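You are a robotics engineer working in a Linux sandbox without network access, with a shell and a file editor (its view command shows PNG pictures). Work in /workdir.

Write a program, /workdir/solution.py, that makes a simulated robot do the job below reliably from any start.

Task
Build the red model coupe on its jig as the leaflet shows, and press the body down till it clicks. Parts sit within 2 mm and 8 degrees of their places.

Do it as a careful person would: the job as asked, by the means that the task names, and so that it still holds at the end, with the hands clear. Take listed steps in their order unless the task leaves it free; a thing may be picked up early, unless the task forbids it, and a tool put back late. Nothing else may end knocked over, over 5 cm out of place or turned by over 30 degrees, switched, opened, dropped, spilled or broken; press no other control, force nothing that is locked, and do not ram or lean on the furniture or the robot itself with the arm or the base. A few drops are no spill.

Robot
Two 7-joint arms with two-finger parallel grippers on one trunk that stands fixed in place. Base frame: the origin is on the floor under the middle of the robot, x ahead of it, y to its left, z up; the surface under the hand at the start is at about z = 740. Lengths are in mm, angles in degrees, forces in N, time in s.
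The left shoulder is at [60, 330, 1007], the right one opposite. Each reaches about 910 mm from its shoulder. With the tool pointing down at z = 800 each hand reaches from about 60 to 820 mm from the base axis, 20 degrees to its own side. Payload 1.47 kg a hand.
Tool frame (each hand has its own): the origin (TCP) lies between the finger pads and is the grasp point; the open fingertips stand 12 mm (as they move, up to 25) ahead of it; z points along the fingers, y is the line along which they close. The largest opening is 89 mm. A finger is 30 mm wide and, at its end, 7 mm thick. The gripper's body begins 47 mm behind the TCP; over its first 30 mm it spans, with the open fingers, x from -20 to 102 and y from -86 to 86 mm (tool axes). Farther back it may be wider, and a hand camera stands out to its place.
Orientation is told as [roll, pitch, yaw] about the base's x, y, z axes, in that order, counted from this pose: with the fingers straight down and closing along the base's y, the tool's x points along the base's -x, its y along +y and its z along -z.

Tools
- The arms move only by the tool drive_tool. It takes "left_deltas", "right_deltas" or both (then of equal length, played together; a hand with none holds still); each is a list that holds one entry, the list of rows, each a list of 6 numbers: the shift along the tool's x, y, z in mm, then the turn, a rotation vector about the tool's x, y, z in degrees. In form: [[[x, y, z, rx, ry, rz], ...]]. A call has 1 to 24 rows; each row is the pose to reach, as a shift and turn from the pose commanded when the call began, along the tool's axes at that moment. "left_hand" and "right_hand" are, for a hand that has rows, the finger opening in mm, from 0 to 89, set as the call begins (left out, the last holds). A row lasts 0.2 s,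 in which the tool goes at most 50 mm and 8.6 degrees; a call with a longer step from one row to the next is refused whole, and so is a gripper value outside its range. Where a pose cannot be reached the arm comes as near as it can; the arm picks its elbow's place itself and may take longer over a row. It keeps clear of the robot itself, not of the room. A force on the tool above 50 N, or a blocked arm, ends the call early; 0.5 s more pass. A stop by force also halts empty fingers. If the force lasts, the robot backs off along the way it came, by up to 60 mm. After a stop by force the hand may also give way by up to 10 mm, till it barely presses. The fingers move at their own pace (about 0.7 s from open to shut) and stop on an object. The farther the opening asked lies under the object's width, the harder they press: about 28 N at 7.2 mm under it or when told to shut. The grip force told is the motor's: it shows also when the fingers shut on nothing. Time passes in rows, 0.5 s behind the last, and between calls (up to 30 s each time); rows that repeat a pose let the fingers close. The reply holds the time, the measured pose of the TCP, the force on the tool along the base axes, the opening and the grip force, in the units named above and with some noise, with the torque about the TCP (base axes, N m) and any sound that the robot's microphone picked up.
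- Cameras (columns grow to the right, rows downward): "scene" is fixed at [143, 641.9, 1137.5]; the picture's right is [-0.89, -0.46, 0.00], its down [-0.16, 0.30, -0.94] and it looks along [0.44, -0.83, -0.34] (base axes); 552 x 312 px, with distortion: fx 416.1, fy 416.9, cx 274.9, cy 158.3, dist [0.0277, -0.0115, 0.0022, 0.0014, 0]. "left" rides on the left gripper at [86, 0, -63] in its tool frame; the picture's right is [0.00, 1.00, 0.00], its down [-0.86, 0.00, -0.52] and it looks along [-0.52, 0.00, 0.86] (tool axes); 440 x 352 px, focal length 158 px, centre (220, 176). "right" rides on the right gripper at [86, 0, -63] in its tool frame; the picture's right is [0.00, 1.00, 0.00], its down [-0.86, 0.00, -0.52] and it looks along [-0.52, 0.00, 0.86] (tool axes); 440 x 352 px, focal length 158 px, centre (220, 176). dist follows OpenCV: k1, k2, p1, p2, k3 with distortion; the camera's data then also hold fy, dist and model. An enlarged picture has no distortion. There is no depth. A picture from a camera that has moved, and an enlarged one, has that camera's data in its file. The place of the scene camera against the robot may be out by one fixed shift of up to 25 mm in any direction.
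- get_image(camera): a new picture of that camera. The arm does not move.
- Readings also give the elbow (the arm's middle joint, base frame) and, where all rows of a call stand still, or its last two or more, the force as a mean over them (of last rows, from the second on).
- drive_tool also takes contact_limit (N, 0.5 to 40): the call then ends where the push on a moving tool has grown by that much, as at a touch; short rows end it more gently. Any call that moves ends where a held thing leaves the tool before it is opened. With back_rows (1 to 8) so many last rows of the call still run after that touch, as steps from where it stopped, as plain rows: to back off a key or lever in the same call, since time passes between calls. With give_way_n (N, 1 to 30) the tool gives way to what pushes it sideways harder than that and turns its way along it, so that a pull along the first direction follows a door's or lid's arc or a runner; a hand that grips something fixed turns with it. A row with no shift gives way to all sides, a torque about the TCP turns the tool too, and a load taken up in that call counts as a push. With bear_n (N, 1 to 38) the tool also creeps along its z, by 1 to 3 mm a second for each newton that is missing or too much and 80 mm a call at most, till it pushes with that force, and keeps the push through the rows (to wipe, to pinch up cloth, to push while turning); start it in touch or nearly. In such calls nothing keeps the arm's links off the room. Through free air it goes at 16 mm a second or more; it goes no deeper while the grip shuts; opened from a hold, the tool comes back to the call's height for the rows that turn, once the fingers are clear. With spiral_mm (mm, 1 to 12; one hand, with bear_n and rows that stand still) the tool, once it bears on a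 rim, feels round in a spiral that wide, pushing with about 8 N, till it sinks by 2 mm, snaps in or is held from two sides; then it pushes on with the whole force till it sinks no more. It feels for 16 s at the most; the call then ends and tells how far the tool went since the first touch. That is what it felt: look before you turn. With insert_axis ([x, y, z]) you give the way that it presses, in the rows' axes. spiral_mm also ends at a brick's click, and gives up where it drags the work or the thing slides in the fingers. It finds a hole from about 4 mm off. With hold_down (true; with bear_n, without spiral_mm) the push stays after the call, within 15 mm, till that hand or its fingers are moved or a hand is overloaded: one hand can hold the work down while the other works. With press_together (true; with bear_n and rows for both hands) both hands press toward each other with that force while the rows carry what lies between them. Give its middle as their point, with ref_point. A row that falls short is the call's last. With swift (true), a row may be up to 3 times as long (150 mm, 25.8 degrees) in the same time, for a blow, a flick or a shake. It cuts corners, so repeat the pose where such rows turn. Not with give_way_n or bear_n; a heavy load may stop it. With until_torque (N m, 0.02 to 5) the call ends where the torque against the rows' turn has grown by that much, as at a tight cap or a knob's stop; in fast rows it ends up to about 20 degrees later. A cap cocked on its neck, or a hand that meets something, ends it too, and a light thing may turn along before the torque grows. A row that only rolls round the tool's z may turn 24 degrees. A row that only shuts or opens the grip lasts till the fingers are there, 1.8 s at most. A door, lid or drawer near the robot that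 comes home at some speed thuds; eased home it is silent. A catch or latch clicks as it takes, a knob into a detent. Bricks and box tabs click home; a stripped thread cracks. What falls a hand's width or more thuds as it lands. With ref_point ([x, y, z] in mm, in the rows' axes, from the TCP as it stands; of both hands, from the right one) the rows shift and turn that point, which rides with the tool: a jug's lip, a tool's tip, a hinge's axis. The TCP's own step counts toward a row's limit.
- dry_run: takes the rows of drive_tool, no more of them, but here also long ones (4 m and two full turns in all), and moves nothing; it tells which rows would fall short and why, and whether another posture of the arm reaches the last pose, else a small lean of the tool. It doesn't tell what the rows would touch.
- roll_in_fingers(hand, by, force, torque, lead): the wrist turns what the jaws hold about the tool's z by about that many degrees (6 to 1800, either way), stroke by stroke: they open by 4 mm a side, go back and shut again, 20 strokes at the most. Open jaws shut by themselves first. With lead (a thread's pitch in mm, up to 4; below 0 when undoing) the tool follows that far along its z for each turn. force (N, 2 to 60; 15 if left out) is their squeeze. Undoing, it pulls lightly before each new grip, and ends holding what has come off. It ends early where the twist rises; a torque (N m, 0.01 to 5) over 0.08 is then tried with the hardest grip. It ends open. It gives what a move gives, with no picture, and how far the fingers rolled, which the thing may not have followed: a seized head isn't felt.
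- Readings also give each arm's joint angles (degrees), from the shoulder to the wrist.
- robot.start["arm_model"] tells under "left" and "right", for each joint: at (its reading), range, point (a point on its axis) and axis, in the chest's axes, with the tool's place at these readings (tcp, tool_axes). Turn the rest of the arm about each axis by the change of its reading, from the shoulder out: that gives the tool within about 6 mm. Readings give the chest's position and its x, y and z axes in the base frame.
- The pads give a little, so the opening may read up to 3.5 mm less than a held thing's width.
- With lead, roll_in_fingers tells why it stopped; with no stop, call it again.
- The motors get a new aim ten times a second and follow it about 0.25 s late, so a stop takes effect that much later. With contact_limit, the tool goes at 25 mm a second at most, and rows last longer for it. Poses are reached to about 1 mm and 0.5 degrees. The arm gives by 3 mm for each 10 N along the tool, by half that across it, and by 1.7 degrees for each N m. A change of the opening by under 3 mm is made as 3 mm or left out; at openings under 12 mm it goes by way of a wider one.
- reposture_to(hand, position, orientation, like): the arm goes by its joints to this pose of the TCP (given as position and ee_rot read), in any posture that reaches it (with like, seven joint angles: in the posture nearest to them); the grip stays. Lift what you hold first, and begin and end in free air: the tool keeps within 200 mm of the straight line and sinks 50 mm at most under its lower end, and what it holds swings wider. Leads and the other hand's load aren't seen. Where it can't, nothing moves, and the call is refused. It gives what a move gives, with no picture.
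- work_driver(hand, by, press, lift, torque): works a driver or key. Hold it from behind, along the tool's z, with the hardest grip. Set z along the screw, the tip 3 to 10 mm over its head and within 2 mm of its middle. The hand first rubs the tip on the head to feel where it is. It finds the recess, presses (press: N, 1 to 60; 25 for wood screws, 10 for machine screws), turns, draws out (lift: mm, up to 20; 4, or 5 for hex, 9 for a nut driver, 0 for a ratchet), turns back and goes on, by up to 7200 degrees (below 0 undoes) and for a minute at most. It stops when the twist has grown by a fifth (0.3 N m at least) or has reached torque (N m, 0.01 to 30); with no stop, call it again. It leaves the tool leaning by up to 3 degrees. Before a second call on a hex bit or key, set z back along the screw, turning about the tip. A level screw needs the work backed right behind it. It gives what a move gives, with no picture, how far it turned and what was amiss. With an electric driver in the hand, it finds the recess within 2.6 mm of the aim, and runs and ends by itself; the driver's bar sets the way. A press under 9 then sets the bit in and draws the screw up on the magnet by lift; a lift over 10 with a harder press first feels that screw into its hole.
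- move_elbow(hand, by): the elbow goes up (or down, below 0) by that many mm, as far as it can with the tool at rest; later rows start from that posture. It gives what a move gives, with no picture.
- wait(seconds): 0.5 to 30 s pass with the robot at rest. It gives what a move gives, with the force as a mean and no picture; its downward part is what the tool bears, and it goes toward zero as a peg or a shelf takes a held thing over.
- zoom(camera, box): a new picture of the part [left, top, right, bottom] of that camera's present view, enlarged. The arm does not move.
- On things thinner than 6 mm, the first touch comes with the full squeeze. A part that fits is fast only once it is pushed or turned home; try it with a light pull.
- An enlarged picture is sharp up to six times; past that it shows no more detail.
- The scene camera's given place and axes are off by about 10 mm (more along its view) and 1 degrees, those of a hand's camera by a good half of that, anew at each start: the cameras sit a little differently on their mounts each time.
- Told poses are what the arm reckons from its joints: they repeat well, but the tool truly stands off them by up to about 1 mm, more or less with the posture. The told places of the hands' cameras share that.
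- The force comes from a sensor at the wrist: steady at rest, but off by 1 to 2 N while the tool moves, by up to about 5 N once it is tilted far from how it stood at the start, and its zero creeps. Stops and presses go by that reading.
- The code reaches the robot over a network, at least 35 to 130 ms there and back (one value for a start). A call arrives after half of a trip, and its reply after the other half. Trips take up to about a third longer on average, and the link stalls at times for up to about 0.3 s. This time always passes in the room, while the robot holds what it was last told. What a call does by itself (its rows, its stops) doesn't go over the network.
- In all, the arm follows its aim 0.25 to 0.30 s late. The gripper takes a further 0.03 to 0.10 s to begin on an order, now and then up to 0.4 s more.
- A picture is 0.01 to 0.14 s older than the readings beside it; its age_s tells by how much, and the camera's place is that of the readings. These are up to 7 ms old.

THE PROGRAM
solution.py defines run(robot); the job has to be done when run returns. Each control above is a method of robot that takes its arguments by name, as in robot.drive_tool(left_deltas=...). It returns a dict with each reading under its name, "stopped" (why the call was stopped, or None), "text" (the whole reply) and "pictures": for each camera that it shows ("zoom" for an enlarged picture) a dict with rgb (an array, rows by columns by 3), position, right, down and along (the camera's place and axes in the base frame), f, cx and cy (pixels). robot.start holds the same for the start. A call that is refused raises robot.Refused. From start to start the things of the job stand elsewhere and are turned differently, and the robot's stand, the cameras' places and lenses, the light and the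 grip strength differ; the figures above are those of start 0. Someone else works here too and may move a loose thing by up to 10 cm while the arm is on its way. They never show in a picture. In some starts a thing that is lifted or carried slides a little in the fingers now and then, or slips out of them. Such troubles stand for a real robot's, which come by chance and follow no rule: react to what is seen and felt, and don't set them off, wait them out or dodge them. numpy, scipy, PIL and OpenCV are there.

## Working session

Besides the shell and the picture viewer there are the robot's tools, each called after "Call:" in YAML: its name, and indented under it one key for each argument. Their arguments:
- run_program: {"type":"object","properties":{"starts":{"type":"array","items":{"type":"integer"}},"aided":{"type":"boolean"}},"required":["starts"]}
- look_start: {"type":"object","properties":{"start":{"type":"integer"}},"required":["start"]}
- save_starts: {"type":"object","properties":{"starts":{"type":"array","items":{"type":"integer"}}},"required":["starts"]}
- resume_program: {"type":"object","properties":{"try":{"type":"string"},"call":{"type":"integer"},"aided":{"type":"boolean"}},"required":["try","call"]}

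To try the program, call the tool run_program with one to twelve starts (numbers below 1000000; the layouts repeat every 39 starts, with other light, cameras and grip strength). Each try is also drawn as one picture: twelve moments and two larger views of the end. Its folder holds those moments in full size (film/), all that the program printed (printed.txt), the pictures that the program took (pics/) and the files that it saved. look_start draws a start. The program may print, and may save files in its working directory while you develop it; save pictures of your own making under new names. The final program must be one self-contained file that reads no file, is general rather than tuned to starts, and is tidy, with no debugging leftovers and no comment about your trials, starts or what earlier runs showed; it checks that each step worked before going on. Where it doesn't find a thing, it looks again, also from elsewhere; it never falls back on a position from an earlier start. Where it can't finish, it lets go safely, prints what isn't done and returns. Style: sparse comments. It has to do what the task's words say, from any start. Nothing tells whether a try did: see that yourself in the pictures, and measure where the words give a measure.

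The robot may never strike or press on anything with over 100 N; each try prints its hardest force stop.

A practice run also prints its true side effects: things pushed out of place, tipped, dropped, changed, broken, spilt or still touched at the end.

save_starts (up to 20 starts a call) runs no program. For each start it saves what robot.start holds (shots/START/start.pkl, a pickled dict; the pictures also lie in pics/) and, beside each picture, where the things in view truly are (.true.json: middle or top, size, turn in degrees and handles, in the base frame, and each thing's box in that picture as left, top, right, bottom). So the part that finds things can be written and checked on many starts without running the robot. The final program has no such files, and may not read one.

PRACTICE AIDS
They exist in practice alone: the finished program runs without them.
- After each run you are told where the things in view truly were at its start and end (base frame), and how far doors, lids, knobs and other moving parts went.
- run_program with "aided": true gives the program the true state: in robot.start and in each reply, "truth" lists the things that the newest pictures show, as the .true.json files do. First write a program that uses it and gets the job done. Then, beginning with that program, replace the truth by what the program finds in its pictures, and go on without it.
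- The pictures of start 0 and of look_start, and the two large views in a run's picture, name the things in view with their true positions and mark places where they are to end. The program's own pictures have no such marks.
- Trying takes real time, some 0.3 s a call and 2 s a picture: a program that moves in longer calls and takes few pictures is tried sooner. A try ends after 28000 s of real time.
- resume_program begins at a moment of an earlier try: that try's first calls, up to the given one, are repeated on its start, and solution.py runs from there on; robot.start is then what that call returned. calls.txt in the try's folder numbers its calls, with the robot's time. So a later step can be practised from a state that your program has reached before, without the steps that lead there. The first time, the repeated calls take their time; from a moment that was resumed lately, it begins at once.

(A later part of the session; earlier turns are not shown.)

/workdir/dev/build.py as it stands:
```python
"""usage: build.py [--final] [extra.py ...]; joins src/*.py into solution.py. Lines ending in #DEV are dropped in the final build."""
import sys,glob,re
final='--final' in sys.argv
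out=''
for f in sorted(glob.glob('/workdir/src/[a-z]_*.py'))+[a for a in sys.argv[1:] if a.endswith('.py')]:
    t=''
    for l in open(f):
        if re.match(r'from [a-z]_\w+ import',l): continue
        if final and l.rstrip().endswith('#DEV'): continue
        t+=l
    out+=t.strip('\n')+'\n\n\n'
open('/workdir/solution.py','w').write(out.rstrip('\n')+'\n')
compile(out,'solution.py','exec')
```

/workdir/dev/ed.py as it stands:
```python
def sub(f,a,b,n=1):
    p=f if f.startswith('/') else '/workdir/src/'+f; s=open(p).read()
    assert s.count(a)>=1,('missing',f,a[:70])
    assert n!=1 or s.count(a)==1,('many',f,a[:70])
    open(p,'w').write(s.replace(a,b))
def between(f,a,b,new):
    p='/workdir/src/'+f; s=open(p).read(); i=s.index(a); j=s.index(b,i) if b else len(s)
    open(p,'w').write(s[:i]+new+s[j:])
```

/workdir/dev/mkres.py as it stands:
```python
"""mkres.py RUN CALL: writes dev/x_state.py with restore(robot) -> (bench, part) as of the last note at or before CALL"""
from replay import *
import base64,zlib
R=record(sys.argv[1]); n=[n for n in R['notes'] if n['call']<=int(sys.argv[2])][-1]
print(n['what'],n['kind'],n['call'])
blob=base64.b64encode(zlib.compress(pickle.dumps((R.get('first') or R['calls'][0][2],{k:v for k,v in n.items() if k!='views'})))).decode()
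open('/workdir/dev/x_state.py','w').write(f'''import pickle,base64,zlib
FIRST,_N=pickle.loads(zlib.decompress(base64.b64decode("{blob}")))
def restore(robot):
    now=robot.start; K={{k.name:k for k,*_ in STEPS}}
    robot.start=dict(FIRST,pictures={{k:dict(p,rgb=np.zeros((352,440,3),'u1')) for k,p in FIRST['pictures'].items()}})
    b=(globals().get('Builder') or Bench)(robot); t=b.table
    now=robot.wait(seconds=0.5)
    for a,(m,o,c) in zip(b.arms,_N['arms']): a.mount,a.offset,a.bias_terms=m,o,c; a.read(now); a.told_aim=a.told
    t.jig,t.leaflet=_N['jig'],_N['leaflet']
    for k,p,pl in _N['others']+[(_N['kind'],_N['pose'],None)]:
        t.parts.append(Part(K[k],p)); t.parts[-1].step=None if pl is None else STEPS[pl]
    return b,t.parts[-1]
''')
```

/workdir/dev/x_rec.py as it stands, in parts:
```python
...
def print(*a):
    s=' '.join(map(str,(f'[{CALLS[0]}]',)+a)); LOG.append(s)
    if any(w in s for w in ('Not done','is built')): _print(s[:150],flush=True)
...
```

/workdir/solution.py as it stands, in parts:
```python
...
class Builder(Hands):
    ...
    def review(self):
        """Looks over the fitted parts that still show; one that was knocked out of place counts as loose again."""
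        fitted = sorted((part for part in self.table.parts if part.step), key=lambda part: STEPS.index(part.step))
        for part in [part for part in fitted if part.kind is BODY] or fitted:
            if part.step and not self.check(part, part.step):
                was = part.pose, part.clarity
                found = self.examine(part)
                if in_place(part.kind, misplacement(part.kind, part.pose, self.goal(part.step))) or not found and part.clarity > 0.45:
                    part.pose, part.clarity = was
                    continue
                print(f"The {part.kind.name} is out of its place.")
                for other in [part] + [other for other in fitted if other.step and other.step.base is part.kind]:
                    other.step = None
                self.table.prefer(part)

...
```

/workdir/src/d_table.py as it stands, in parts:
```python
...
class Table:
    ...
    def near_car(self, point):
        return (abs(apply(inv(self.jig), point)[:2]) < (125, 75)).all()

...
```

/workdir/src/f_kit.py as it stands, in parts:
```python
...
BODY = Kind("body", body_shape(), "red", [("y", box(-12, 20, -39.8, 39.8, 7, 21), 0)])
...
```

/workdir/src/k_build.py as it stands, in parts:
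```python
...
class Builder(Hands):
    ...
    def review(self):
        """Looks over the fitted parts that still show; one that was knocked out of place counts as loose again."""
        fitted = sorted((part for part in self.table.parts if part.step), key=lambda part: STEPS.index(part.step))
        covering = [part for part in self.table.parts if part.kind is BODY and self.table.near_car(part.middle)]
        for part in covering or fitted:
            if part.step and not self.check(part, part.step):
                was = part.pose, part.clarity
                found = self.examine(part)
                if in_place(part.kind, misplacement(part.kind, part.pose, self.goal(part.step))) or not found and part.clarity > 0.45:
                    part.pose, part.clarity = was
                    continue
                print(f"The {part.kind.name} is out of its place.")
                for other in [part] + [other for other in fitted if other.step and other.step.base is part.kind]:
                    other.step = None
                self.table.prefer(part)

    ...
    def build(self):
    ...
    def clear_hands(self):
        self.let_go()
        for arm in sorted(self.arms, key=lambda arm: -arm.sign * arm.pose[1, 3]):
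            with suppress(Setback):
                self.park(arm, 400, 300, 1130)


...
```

```bash
cd /workdir/dev; cat > e.py <<'EOF'
from ed import *
sub('k_build.py','''        for part in [part for part in fitted if part.kind is BODY] or fitted:
''','''        covering = [part for part in self.table.parts if part.kind is BODY and self.table.near_car(part.middle)]
        for part in covering or fitted:
''')
EOF
python3 e.py; grep -n "covering" ../src/k_build.py; cat x_rec.py; ls; sed -n 735,780p ../runs/040_start185/calls.txt | cut -c1-220
```

```text
165:        covering = [part for part in self.table.parts if part.kind is BODY and self.table.near_car(part.middle)]
166:        for part in covering or fitted:
import pickle as _pk, time as _tm
class _Rec:
    def __init__(s,r):
        s.r=r; s.start=r.start; s.Refused=r.Refused; s.L=[]; s.n=0; s.put('start',{},r.start)
    def put(s,name,kw,rep):
        rep=dict(rep); rep['pictures']={k:{a:p[a] for a in ('position','right','down','along','f','cx','cy')} for k,p in rep.get('pictures',{}).items()} if name in('start','zoom','get_image') else {}
        s.L.append((name,kw,rep))
    def __getattr__(s,name):
        def call(**kw):
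            s.n+=1; CALLS[0]=s.n
            try: rep=getattr(s.r,name)(**kw)
            except s.Refused as e:
                s.put(name,kw,dict(refused=str(e))); raise
            s.put(name,kw,rep); return rep
        return call
CALLS=[0]; NOTES=[]; STATE={}
def note(what,views,part,**more):
    b=STATE['bench']; t=b.table
    NOTES.append(dict(what=what,call=CALLS[0],kind=part.kind.name,pose=part.pose.copy(),jig=t.jig,leaflet=t.leaflet,
        others=[(p.kind.name,p.pose.copy(),p.step and STEPS.index(p.step)) for p in t.parts if p is not part],arms=[(a.mount,a.offset.copy(),a.bias_terms) for a in b.arms],
        views=[dict(call=v.call,pose=v.pose,focal=v.focal,centre=v.centre,tool=v.tool,opening=v.opening) for v in views],**more))
_init=Bench.__init__
def _init2(self,robot): _init(self,robot); STATE['bench']=self
Bench.__init__=_init2
_run=run; _print=print
LOG=[]
def print(*a):
    s=' '.join(map(str,(f'[{CALLS[0]}]',)+a)); LOG.append(s)
    if any(w in s for w in ('Not done','is built')): _print(s[:150],flush=True)
def run(robot):
    np.set_printoptions(suppress=True,linewidth=200,legacy='1.25')
    if type(robot).__name__=='Replay': return _run(robot)
    r=_Rec(robot); t=_tm.process_time()
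    try: _run(r)
    finally:
        with open('record.pkl','wb') as f: _pk.dump(dict(calls=r.L,notes=NOTES),f)
        print(f'cpu {_tm.process_time()-t:.0f}')
        with open('log.txt','w') as f: f.write('\n'.join(LOG)+'\n')
all4.sh
base24.txt
brief.py
build.py
cal0.py
cal1.py
calls.py
cams4.pkl
cast.py
crop.py
e.py
ed.py
elb.py
exs.py
kin.py
lay0.pkl
lay1.pkl
lay10.pkl
lay11.pkl
lay12.pkl
lay15.pkl
lay16.pkl
lay17.pkl
lay18.pkl
lay2.pkl
lay3.pkl
lay4.pkl
lay5.pkl
lay7.pkl
lay8.pkl
lg
m0.npy
m1.py
m2.py
m3.py
m4.py
m5.py
mfit.py
mkres.py
new24.txt
new24a.txt
new24b.txt
notes.py
ortho.py
replay.py
scene.py
shapefit.py
sheet.py
show.py
st1.py
st2.py
stat.py
sv
sv.py
sv2.py
t1.py
t10.py
t2.py
t20.py
t21.py
t22.py
t23.py
t24.py
t25.py
t26.py
t27.py
t28.py
t29.py
t3.py
t30.py
t31.py
t32.py
t33.py
t34.py
t35.py
t36.py
t37.py
t38.py
t39.py
t4.py
t40.py
t41.py
t42.py
t43.py
t44.py
t45.py
t5.py
t50.py
t51.py
t52.py
t53.py
t54.py
t55.py
t56.py
t6.py
t7.py
t8.py
t9.py
tr.py
trk.py
tubT.npy
v.png
v1.png
v2.png
watch.py
x_base.py
x_creep.py
x_flip.py
x_probe.py
x_rec.py
x_srv.py
x_state.py
x_survey.py
x_t.py
735 1490.8 s zoom
736 1502.2 s drive_tool
737 1507.7 s drive_tool
738 1512.2 s drive_tool
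739 1512.2 s zoom
740 1512.3 s zoom
741 1514.5 s drive_tool
742 1517.9 s drive_tool
743 1519.7 s drive_tool
744 1522.7 s drive_tool
745 1526.8 s drive_tool
746 1526.8 s zoom
747 1527.1 s zoom
748 1529.0 s drive_tool
749 1530.5 s drive_tool
750 1531.9 s drive_tool
751 1537.3 s drive_tool
752 1541.4 s drive_tool
753 1541.5 s zoom
754 1548.4 s drive_tool
755 1549.6 s drive_tool
756 1552.5 s drive_tool
757 1554.0 s drive_tool
758 1556.4 s drive_tool
759 1556.5 s zoom
760 1556.6 s zoom
761 1562.0 s drive_tool
762 1564.5 s drive_tool
763 1564.6 s zoom
764 1564.7 s zoom
765 1566.7 s drive_tool
766 1568.4 s reposture_to
767 1570.5 s drive_tool
768 1570.6 s zoom
769 1570.7 s zoom
770 1576.1 s drive_tool
771 1578.6 s drive_tool
772 1578.7 s zoom
773 1578.8 s zoom
774 1583.2 s drive_tool
775 1583.3 s zoom
776 1583.4 s zoom
777 1585.7 s drive_tool
778 1587.5 s reposture_to
779 1590.0 s drive_tool
780 1590.0 s zoom
```

```bash
cd /workdir; cat src/h_plan.py src/f_kit.py
```

```text
from g_find import *  #DEV

# ---------------------------------------------------------------- choosing grips

PICK_GAP, RELEASE_GAP = 6.0, 3.0  # how much wider than the part the fingers stand
REGRIP_COST = 4.0
LEANS = np.array([turn(x=roll) @ turn(y=pitch) @ DOWN for roll in (0, -11, 11, -22, 22) for pitch in range(-55, 56, 5)])
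WOBBLES = np.array([turn(x, y) for x, y in ((0, 0), (10, 0), (-10, 0), (0, 10), (0, -10))])

Pick = namedtuple("Pick", "arm grip held width opening square")  # grip: the tool in the part's frame; held: the part in the tool's


def tightness(room, least=0.6):
    return np.where(room > least, 0.3 * np.maximum(3.3 - room, 0) ** 2, np.inf)


def pose_costs(table, arms, part, tools, widths, gap, easy_lean):
    """By arm, the costs of the tool's poses; these are given by symmetry and grip."""
    strain = np.array([arm.strain(tools) + 0.2 * arm.strain(shift(z=40) @ tools) - arm.sign * tools[..., 1, 3] / 1000 for arm in arms])
    room = np.zeros(tools.shape[:2])
    for i, width in itertools.product(range(len(tools)), set(widths)):
        some = (lean_of(tools[i]) < 66) & (strain[:, i].min(0) < np.inf) & (widths == width)
        if some.any():
            room[i, some] = table.room(tools[i, some], width - 2, min(width + gap, WIDEST), part)
    return strain + tightness(room) + (lean_of(tools) / easy_lean) ** 2


def hand_height(tools, width):
    """How far the hand stands over z = 0 in each of these poses."""
    corners = hand_corners(width - 2, min(width + PICK_GAP, WIDEST))
    return (tools[..., 2, :3] @ corners.T + tools[..., 2, 3:] - 8 * (corners[:, 2] < -40)).min(-1)


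def taking_costs(tools, widths):
    """The costs of taking a part off a bare table with the tool in these poses."""
    room = np.zeros(len(tools))
    for width in set(widths):
        room[widths == width] = hand_height(tools[widths == width], width)
    return tightness(room, 1.0) + np.where(lean_of(tools) < 62, (lean_of(tools) / 45) ** 2, np.inf)


def leaving_costs(kind, grips, widths, stance_costs):
    """By grip and lean, the cost of leaving a part on a bare table and of going on from the stance that it settles in."""
    turns, which = np.unique(grips[:, :3, :3].round(4), axis=0, return_inverse=True)
    which = which.ravel()
    ups = np.einsum("tij,lwj->tlwi", turns, (WOBBLES @ LEANS[:, None])[..., 2, :3])
    faces, ups = kind.settled(ups), ups[:, :, 0]
    lowest = (ups @ kind.shape.corners.T).min(-1)
    tipping = ups @ kind.centre - lowest - kind.face_heights[faces[..., 0]]
    by_turn = (lean_of(LEANS) / 45) ** 2 + tipping / 2.5 + stance_costs[kind.stance_of_face[faces]].mean(-1)
    gap = lowest[which] - np.einsum("gli,gi->gl", ups[which], grips[:, :3, 3]) + 1
    for width in set(widths):
        gap[widths == width] -= hand_height(LEANS, width)
    return np.where(gap < 12, by_turn[which] + np.maximum(gap, 0) / 2.5, np.inf)


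def pinches(part):
    """Grips, with widths and costs, on whatever stands out from a part that lies awkwardly."""
    cloud, found = apply(part.pose, part.shape.cloud), []
    for yaw, pitch, roll in itertools.product(range(0, 180, 10), (0, -25, 25, -45, 45), (0, -15, 15, -28, 28)):
        frame = tool_pose(apply(part.pose, part.kind.centre), yaw, pitch) @ turn(x=roll)
        points = apply(inv(frame), cloud)
        for side, depth in itertools.product((0, -7, 7, -14, 14, -21, 21, -30, 30), (3, 4.5, 6, 9, 13)):
            between = points[abs(points[:, 0] - side) < 14]
            if len(between):
                tip = between[:, 2].min() + depth
                between = between[between[:, 2] < tip - 0.7]
                ends = between[:, 1].min(), between[:, 1].max()
                one, other = (between[abs(between[:, 1] - end) < 0.8][:, ::2] for end in ends)
                overlap = np.minimum(one.max(0), other.max(0)) - np.maximum(one.min(0), other.min(0))
                width, skew = np.ceil(ends[1] - ends[0]), norm(np.minimum(overlap, 0))
                if 2 < width < 82 and skew < 0.25 * width and max(one[:, 1].min(), other[:, 1].min()) < tip - 2.2:
                    cost = 8 * skew / width + 8 / np.sqrt(np.prod(np.maximum(overlap, 0) + 1)) + 0.05 * abs(one[:, 0].mean())
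                    found += [(inv(part.pose) @ frame @ shift(side, np.mean(ends), tip - tip_reach(width)) @ turn(z=flip), width, cost)
                              for flip in (0, 180)]
    return part.kind.unhindered(*map(np.array, zip(*found)), 0)


class Plan:
    """What it costs to get a part to its place from each grip, be it by setting it down and taking it anew."""

    def __init__(self, table, arms, part, goal):
        self.table, self.arms, self.part, self.goal = table, arms, part, goal
        kind = part.kind
        grips, widths, own = kind.grips
        self.direct = pose_costs(table, arms, part, (goal @ kind.symmetries)[:, None] @ grips, widths, RELEASE_GAP, 18).min(1)
        rests = np.array([kind.lying(stance, np.zeros(3)) for stance in kind.stances])
        taking = np.min([[taking_costs(rest @ symmetry @ grips, widths) for rest in rests] for symmetry in kind.symmetries], axis=0) + own
        taking[1:] += (rests[1:, 2] @ np.r_[kind.centre, 1])[:, None] / 8  # a tall stance is shaky
        self.via_table = np.full(len(grips), np.inf)
        for _ in range(4):
            self.stance_costs = np.minimum((taking + np.minimum(self.direct.min(0), self.via_table)).min(1), 40)
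            self.via_table = leaving_costs(kind, grips, widths, self.stance_costs).min(1) + REGRIP_COST

    def choices(self):
        """Sets of grips, the squarest first: the grips by symmetry, how they end up holding, widths, costs, the fingers' gap."""
        kind = self.part.kind
        grips, widths, own = kind.grips
        grips, own = kind.symmetries[:, None] @ grips, own + np.minimum(self.direct, self.via_table)[:, None]
        for rolls in ([0], [-6, 6], [-12, 12], [-20, 20]):
            rolled = np.vstack([grips @ shift(z=15) @ turn(x=roll) @ shift(z=-15) for roll in rolls])
            yield rolled, np.vstack([grips] * len(rolls)), widths, own, PICK_GAP + 0.4 * rolls[-1], True
        grips, widths, own = pinches(self.part)
        own = own + leaving_costs(kind, grips, widths, self.stance_costs).min(1) / 8
        for gap in (PICK_GAP, 0.6 * PICK_GAP):
            yield grips[None], grips[None], widths, own, gap, False

    def picks(self):
        """Ways to take the part as it lies, best first; a grip that failed twice is not tried again."""
        part = self.part
        for grips, holding, widths, own, gap, square in self.choices():
            tools = part.pose @ grips
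            costs = pose_costs(self.table, self.arms, part, tools, widths, gap, 45) + own
            failures = sum((abs(tools - tool)[..., :3, :] < (0.2, 0.2, 0.2, 6)).all((-1, -2)) for tool in part.failed_grips)
            costs += np.where(failures > 1, np.inf, 3 * failures)
            while costs.min() < np.inf:
                hand, *best = np.unravel_index(costs.argmin(), costs.shape)
                best, width = tuple(best), widths[best[1]]
                print(f"  pick {self.arms[hand].side} cost {costs.min():.1f} w{widths[best[1]]:.0f} lean {lean_of(tools[best]):.0f} gap {gap} {square}")  #DEV
                yield Pick(self.arms[hand], grips[best], inv(holding[best]), width, min(width + gap, WIDEST), square)
                costs[hand][abs(tools - tools[best])[..., :3, :3].max((-1, -2)) < 0.2] = np.inf

    def fitting(self, arm, held, width):
        """The cost of fitting the part as it is held, and the tool's pose for it."""
        tools = self.goal @ self.part.kind.symmetries @ inv(held)
        room = self.table.room(tools, width - 2, width + RELEASE_GAP, self.part)
        costs = arm.strain(tools) + tightness(room + 0.4, 0.45) + (lean_of(tools) / 18) ** 2
        costs += abs(arm.wrist_turn(tools) - arm.wrist_turn(arm.pose)) / 300
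        return costs.min(), tools[costs.argmin()]

    def setting_down(self, arm, held, width, spot):
        """The cost of setting the part down at a free spot and going on from there, and the tool's pose for it."""
        leaving = leaving_costs(self.part.kind, inv(held)[None], np.array([width]), self.stance_costs)
        corners = [apply(lean @ held, self.part.shape.corners) for lean in LEANS]
        tools = np.array([shift(*-np.r_[points.mean(0)[:2], min(points[:, 2].min(), hand_height(lean, width) - 1)]) @ lean
                          for points, lean in zip(corners, LEANS)])
        tools = np.array([shift(*spot) @ turn(z=yaw) @ tools for yaw in range(0, 360, 20)])
        costs = np.minimum(leaving, 60 + lean_of(LEANS)) + REGRIP_COST + arm.strain(tools)
        costs += abs(tools[..., 0, 2]) + abs(arm.wrist_turn(tools) - arm.wrist_turn(arm.pose)) / 600
        return costs.min(), tools.reshape(-1, 4, 4)[costs.argmin()]
from e_cal import *  #DEV

# ---------------------------------------------------------------- the kit

HALF_TURN = turn(z=180)


def righting(up):
    """The least turn that makes this direction point up."""
    return turn(*unit(np.cross(up, UP) + [1e-6, 0, 0]) * angle(up, UP))


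class Kind:
    """A sort of part. Its symmetries leave it the same; its twins only look nearly the same.

    A hold is the axis along which the fingers close, the block that they close on, and a cost."""

    def __init__(self, name, shape, paint, holds, symmetries=(), twins=(), from_behind=0.0):
        self.name, self.shape, self.paint, self.holds = name, shape, list(PAINTS).index(paint), holds
        self.from_behind = from_behind  # the cost of a grip that shows the camera only the part's back
        self.symmetries = np.array([np.eye(4), *symmetries])
        spins = np.array([untwist(symmetry)[3:] for symmetry in self.symmetries])
        self.turns_that_matter = ~((abs(spins) > 1) & (norm(spins, axis=1, keepdims=True) < 20)).any(0)
        self.twins = [shift(*shape.middle) @ twin @ shift(*-shape.middle) for twin in twins]
        self.centre = shape.skin.mean(0)
        faces = np.unique(ConvexHull(shape.corners).equations.round(4), axis=0)
        self.face_ups, self.face_heights = -faces[:, :3], -(faces[:, :3] @ self.centre + faces[:, 3])
        self.ups = np.array([UP])  # the ways in which it can lie, upright first
        for up in self.face_ups[self.settled(np.vstack([np.eye(3)[:2], -np.eye(3)]))]:
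            if (self.symmetries[:, :3, :3] @ up @ self.ups.T).max() < 0.95:
                self.ups = np.vstack([self.ups, up])
        self.stances = [righting(up) for up in self.ups]
        self.stance_of_face = (self.face_ups @ self.symmetries[:, :3, :3] @ self.ups.T).max(0).argmax(1)

    def settled(self, ups):
        """The face that it comes to lie on, let go with each of these ways up."""
        first, onward = ((ways @ (self.face_ups.T / self.face_heights)).argmax(-1) for ways in (ups, self.face_ups))
        return onward[onward[onward[onward]]][first]

    def upright(self, pose):
        return (pose @ self.symmetries)[:, 2, 2].max() > 0.8

    def toppled(self, pose):
        """The pose that it tips into when it is let go on a level top."""
        foot = min(apply(pose, self.shape.corners), key=lambda corner: corner[2])
        return shift(*foot) @ righting(pose[:3, :3] @ self.face_ups[self.settled(pose[2, :3])]) @ shift(*-foot) @ pose

    def lying(self, attitude, spot):
        """The pose with the middle over the spot and the lowest point level with it."""
        return shift(*spot - np.r_[apply(attitude, self.shape.middle)[:2], apply(attitude, self.shape.corners)[:, 2].min()]) @ attitude

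    @cached_property
    def grips(self):
        """The tool's poses in the part's frame, with the width and the cost of each."""
        tools, widths, costs = [], [], []
        for axis, block, penalty in self.holds:
            frame = shift(*block.mean(0)) @ dict(x=turn(z=90), y=turn(), z=turn(x=90))[axis] @ DOWN
            length, width, height = np.ptp(apply(inv(frame), block), axis=0)
            face = apply(frame, lattice(7, 1)[:, [0, 2, 1]] / 15 * [length, 0, height])
            for pitch, flip in itertools.product([0] if len(self.symmetries) > 30 else range(0, 360, 15), (0, 180)):
                turned = frame @ turn(y=pitch) @ turn(z=flip)
                x, _, z = apply(inv(turned), face).T
                for side, depth in itertools.product((0, -4, 4, -7, 7, -10, 10, -14, 14), np.arange(z.min() + 3, z.max() + 4, max(1.2, z.max() / 4))):
                    covered = (abs(x - side) < 14.5) & (z < depth - 0.7) & (z > depth - 34)
                    area = covered.mean() * length * height
                    if area > min(20, 0.5 * length * height):
                        lever = norm((face[covered].mean(0) - block.mean(0))[:2])
                        tools.append(turned @ shift(side, 0, depth - tip_reach(width)))
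                        widths.append(width)
                        costs.append(penalty + 6 / np.sqrt(area) + 0.08 * lever + 0.01 * abs(side))
        tools = np.array(tools)
        return self.unhindered(tools, np.array(widths), costs + self.from_behind * ((tools @ CAMERA)[:, 0, 3] < 0), 1.3)

    def unhindered(self, tools, widths, costs, deeper):
        """Those grips in which the open fingers, even so much deeper, stay off the part itself."""
        free = np.ones(len(tools), bool)
        for width in set(widths):
            free[widths == width] = room_around(tools[widths == width] @ shift(z=deeper), hand_boxes(width + 3, width + 3), self.shape.cloud) > 0.5
        return tools[free], widths[free], costs[free]


AXLE = Kind("wheel set", axle_shape(), "black",
            [("y", box(-9, 9, -38.5, 38.5, -9, 9), 0), ("y", box(-9, 9, 28.5, 38.5, -12, 12), 3), ("x", box(-13, 13, 29.5, 37.5, -3, 3), 3)],
            [turn(z=way) @ turn(y=roll) for way in (0, 180) for roll in range(0, 360, 10)][1:])
ENGINE = Kind("engine", engine_shape(), "steel",
              [("x", box(-18.3, 19.3, -12, 12, 5, 14.5), 0), ("y", box(-14, 14, -20.35, 20.35, 8.5, 14.5), 0)], twins=[HALF_TURN])
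PLENUM = Kind("plenum", plenum_shape(), "steel", [(axis, box(-15.05, 15.05, -5.55, 5.55, 0, 9), cost) for axis, cost in zip("xyz", (0, 1, 1))],
              [HALF_TURN])
SILENCER = Kind("silencer", silencer_shape(), "bronze",
                [("y", box(-5.5, 5.5, -21.05, 21.05, 0, 12), 0), ("x", box(-7.4, 5.55, -21, 21, 0, 12), 1.5), ("z", box(-5.5, 5.5, -21, 21, 0, 12), 1)],
                twins=[HALF_TURN])
SPARE = Kind("spare wheel", spare_shape(), "yellow", [("y", box(-4, 4, -11, 11, 0.5, 7.5), 0), ("z", box(-8, 8, -8, 8, 0, 8), 1)],
             [turn(z=yaw) for yaw in range(15, 360, 15)], twins=[turn(x=180)])
TUB = Kind("tub", tub_shape(), "red", [("y", box(-18, 18, -32.25, 32.25, 0, 14), 0), ("x", box(-33.95, 33.95, -20, 20, 0, 9.7), 0.3)])
SEAT = Kind("seat", seat_shape(), "tan",
            [("y", box(-16.5, -13.5, -6.8, 6.8, 22.5, 30), 0), ("y", box(-12, -8, -9.05, 9.05, 5, 20), 0), ("y", box(-11, 11, -9.65, 9.65, 0, 4), 0.3),
             ("z", box(-2, 10, -9, 9, 0, 5.8), 1.5)], from_behind=1.5)
DASHBOARD = Kind("dashboard", dashboard_shape(), "red",
                 [("y", box(-6, 6, -29, 29, 0, 8.9), 0), ("x", box(-6.05, 6.05, -25, 6, 0, 8.9), 1), ("z", box(-6, 6, -25, 6, 0, 8.9), 1.5)])
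BODY = Kind("body", body_shape(), "red", [("y", box(-12, 20, -39.8, 39.8, 7, 21), 0)])
WING = Kind("wing", wing_shape(), "black", [("y", box(-8.8, 7.8, -34.08, 34.08, 4.1, 12.7), 0), ("x", box(-7.9, 7.3, -20, 20, 6, 10.7), 3)],
            twins=[HALF_TURN])
SMALL_KINDS = [ENGINE, PLENUM, SILENCER, SEAT, DASHBOARD]
PLAINEST_FIRST = [[BODY], [TUB], [DASHBOARD], [SPARE], [SEAT], [ENGINE], [WING], [AXLE], [SILENCER, PLENUM]]

Step = namedtuple("Step", "kind base place")  # a part, the part that it goes on (None: the floor pan) and its place there
STEPS = [Step(AXLE, None, (-51, 0, 4.2)), Step(AXLE, None, (56, 0, 4.2)), Step(ENGINE, None, (-53.25, 0, 0.2)),
         Step(PLENUM, ENGINE, (0.4, 10, 14.9)), Step(PLENUM, ENGINE, (0.4, -10, 14.9)), Step(SILENCER, None, (-82, 0, 0)),
         Step(SPARE, None, (75, 0, 0.3)), Step(TUB, None, (3, 0, 0)), Step(SEAT, TUB, (-7.7, 16, 1.8)), Step(SEAT, TUB, (-7.7, -16, 1.8)),
         Step(DASHBOARD, TUB, (25.25, 0, 9.9)), Step(BODY, None, (0, 0, -1.7)), Step(WING, BODY, (-80, 0, 31.4))]
```

```bash
cd /workdir/dev; python3 mkres.py 040_start185 776; cat > x_t.py <<'EOF'
def run(robot):
    b, part = restore(robot)
    for p in b.table.parts: p.clarity = 0.5
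    b.set_up = lambda: None
    b.take_stock = b.review
    try:
        b.build()
        print("The coupe is built and its body has clicked home.")
    except (Stuck, Setback, robot.Refused) as trouble:
        print(f"Not done: {trouble}.")
    b.clear_hands()
EOF
cd ..; python3 dev/build.py dev/x_state.py dev/x_t.py dev/x_rec.py
```

```text
check body 776
```

Call:
resume_program:
  try: "040_start185"
  call: 776

```text
start 185: the program ran to its end; ended at 1864 s after 128 calls; force stops 0; side effects: none; picture: runs/041_start185/film.png
truly, at the start (base frame, mm): wheel set middle [608.0, 201.0, 759.0], turned 18.0 degrees; wheel set middle [569.0, -64.0, 759.0], turned 150.0 degrees; engine block middle [561.0, 115.0, 755.0], turned 6.0 degrees; intake plenum middle [640.0, -48.0, 754.0], turned 110.0 degrees; rear silencer middle [678.0, 236.0, 746.0], turned -89.0 degrees; spare wheel middle [575.0, -221.0, 751.0], turned 92.0 degrees; cockpit tub middle [786.0, -403.0, 758.0], turned -23.0 degrees; tan bucket seat middle [686.0, -211.0, 766.0], turned 0.0 degrees; tan bucket seat middle [583.0, -144.0, 766.0], turned 149.0 degrees; cockpit dashboard middle [669.0, -300.0, 757.0], turned 105.0 degrees; rear wing middle [560.0, -373.0, 746.0], turned -168.0 degrees; coupe body middle [792.0, -95.0, 770.0], turned -90.0 degrees; black floor pan middle [680.0, -95.0, 769.0], turned -90.0 degrees
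truly, at the end (base frame, mm): wheel set middle [679.0, -150.0, 772.0], turned -90.0 degrees; wheel set middle [679.0, -43.0, 772.0], turned 90.0 degrees; engine block middle [680.0, -40.0, 778.0], turned -90.0 degrees; intake plenum middle [670.0, -40.0, 787.0], turned 90.0 degrees; intake plenum middle [690.0, -40.0, 787.0], turned -90.0 degrees; rear silencer middle [680.0, -12.0, 774.0], turned -90.0 degrees; spare wheel middle [680.0, -168.0, 772.0], turned 36.0 degrees; cockpit tub middle [680.0, -97.0, 778.0], turned -90.0 degrees; tan bucket seat middle [664.0, -85.0, 786.0], turned -90.0 degrees; tan bucket seat middle [696.0, -85.0, 786.0], turned -90.0 degrees; cockpit dashboard middle [680.0, -119.0, 785.0], turned -90.0 degrees; rear wing middle [680.0, -13.0, 804.0], turned -90.0 degrees; coupe body middle [680.0, -95.0, 786.0], turned -90.0 degrees
[126] The coupe is built and its body has clicked home.
```

```bash
cd /workdir; cut -c1-170 runs/041_start185/log.txt
```

```text
[1] ===== body
[3]   straight right [  23.   15.    0.   92.    0.   61. -157.] [  19.   23.    4.   93.   -2.   64. -156.] [ 596. -104.  929.] 0.0 None
[12]   straight right [19. 15.  0. 75.  0. 55. 49.] [ 21.  39.  -2.  74. -12.  57.  55.] [ 722. -139.  908.] 15.0 None
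[14] examine body [283 280 279 -45 -77] 0.52 [680.8 -91.9 786.9] 0
[21] check body [-2.5  0.5  1.2  0.3 -0.3 -0.3] 0.58 base [-0.2 -0.  -0. ]
[31] check body [-2.2 -0.1  1.5 -0.  -0.4 -0.3] 0.54 base [ 0.1  0.4 -0. ]
[31]   pick right cost 0.1 w80 lean 0 gap 6.0 True
[31]   pick right cost 0.1 w80 lean 0 gap 6.0 True
[33]   straight right [  23.   15.    0.   91.    0.   62. -157.] [  20.   24.    4.   92.   -2.   64. -156.] [ 599. -101.  927.] 0.0 None
[35] pre [-0.2 -0.1  0. ] 0.56
[38] grip 78.4 79.6 [0.3 0.2 0. ] [ 0.5 -0.3 -1.2]
[41] sight [0. 0. 0.] 0 0.0
[42] hand [ 0.   0.2 -0.3] [ 0.1  0.1 -0. ] 0.49
[49] hand [ 0.  -0.1 -0.1] [0.1 0.2 0.1] 0.48
[49] miss 0.0 [-0.6  0.1  1.2 -0.1 -0.   0. ] [0.6 0.2 0.9]
[58] check body [-0.8 -0.2  1.   0.1 -0.3  0.2] 0.55 base [-0.  0.  0.]
[60]   straight right [16. 15.  0. 69.  0. 68. 76.] [16. 38. -1. 69.  0. 73. 76.] [ 684. -152.  927.] 0.0 None
[78]    said ['heard: snap'] [-0.3  0.4 21.8]
[78] press right [-0.8 -0.1 23.2] snap [ 0.7 -0.1 -0.8]
[86] check body [ 0.2  0.2 -0.2  0.2 -0.1  0.1] 0.57 base [-0.2  0.   0. ]
[86] ===== wing
[88]   straight right [  25.   15.    0.   86.    0.   64. -125.] [  24.   27.    1.   87.   -0.   66. -125.] [606. -75. 927.] 0.0 None
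[97] examine wing [149 137  50  50  14] 0.55 [ 560.5 -372.   745.3] 4
[97] rivals [-18. -44. -45. -47.]
[97]   pick right cost 0.7 w68 lean 4 gap 6.0 True
[97]   pick right cost 0.7 w68 lean 4 gap 6.0 True
[99]   straight right [-16.  15.   0. 129.   0.  30. 104.] [-58.   5.  40. 130.  50.  49.  67.] [ 542. -369.  905.] 40.0 None
[102] pre [-0.4 -0.  -0. ] 0.65
[105] grip 68.5 68.16 [ 0.2  0.1 -0.4] [ 0.6  0.4 -1.3]
[108]   straight right [ -5.  15.   0. 128.   0.  42. -18.] [-14.   6.   9. 128.  -1.  42. -17.] [ 535. -371.  872.] 5.0 None
[110] sight [-0.7  0.3  0.2] 151 0.49
[111] hand [-0.1 -0.1  0.2] [ 0.5 -4.3  0.1] 0.69
[117] hand [0.1 0.  0. ] [ 0.3 -0.5  0.2] 0.66
[117] miss 0.1 [ 0.2  0.1 -0.  -0.1 -0.6 -0.3] [ 0.7  0.4 -1.3]
[126] check wing [ 0.  -0.1  0.  -0.2  0.2 -0.4] 0.69 base [ 0.1 -0.1  0. ]
[126] The coupe is built and its body has clicked home.
[128] cpu 66
```

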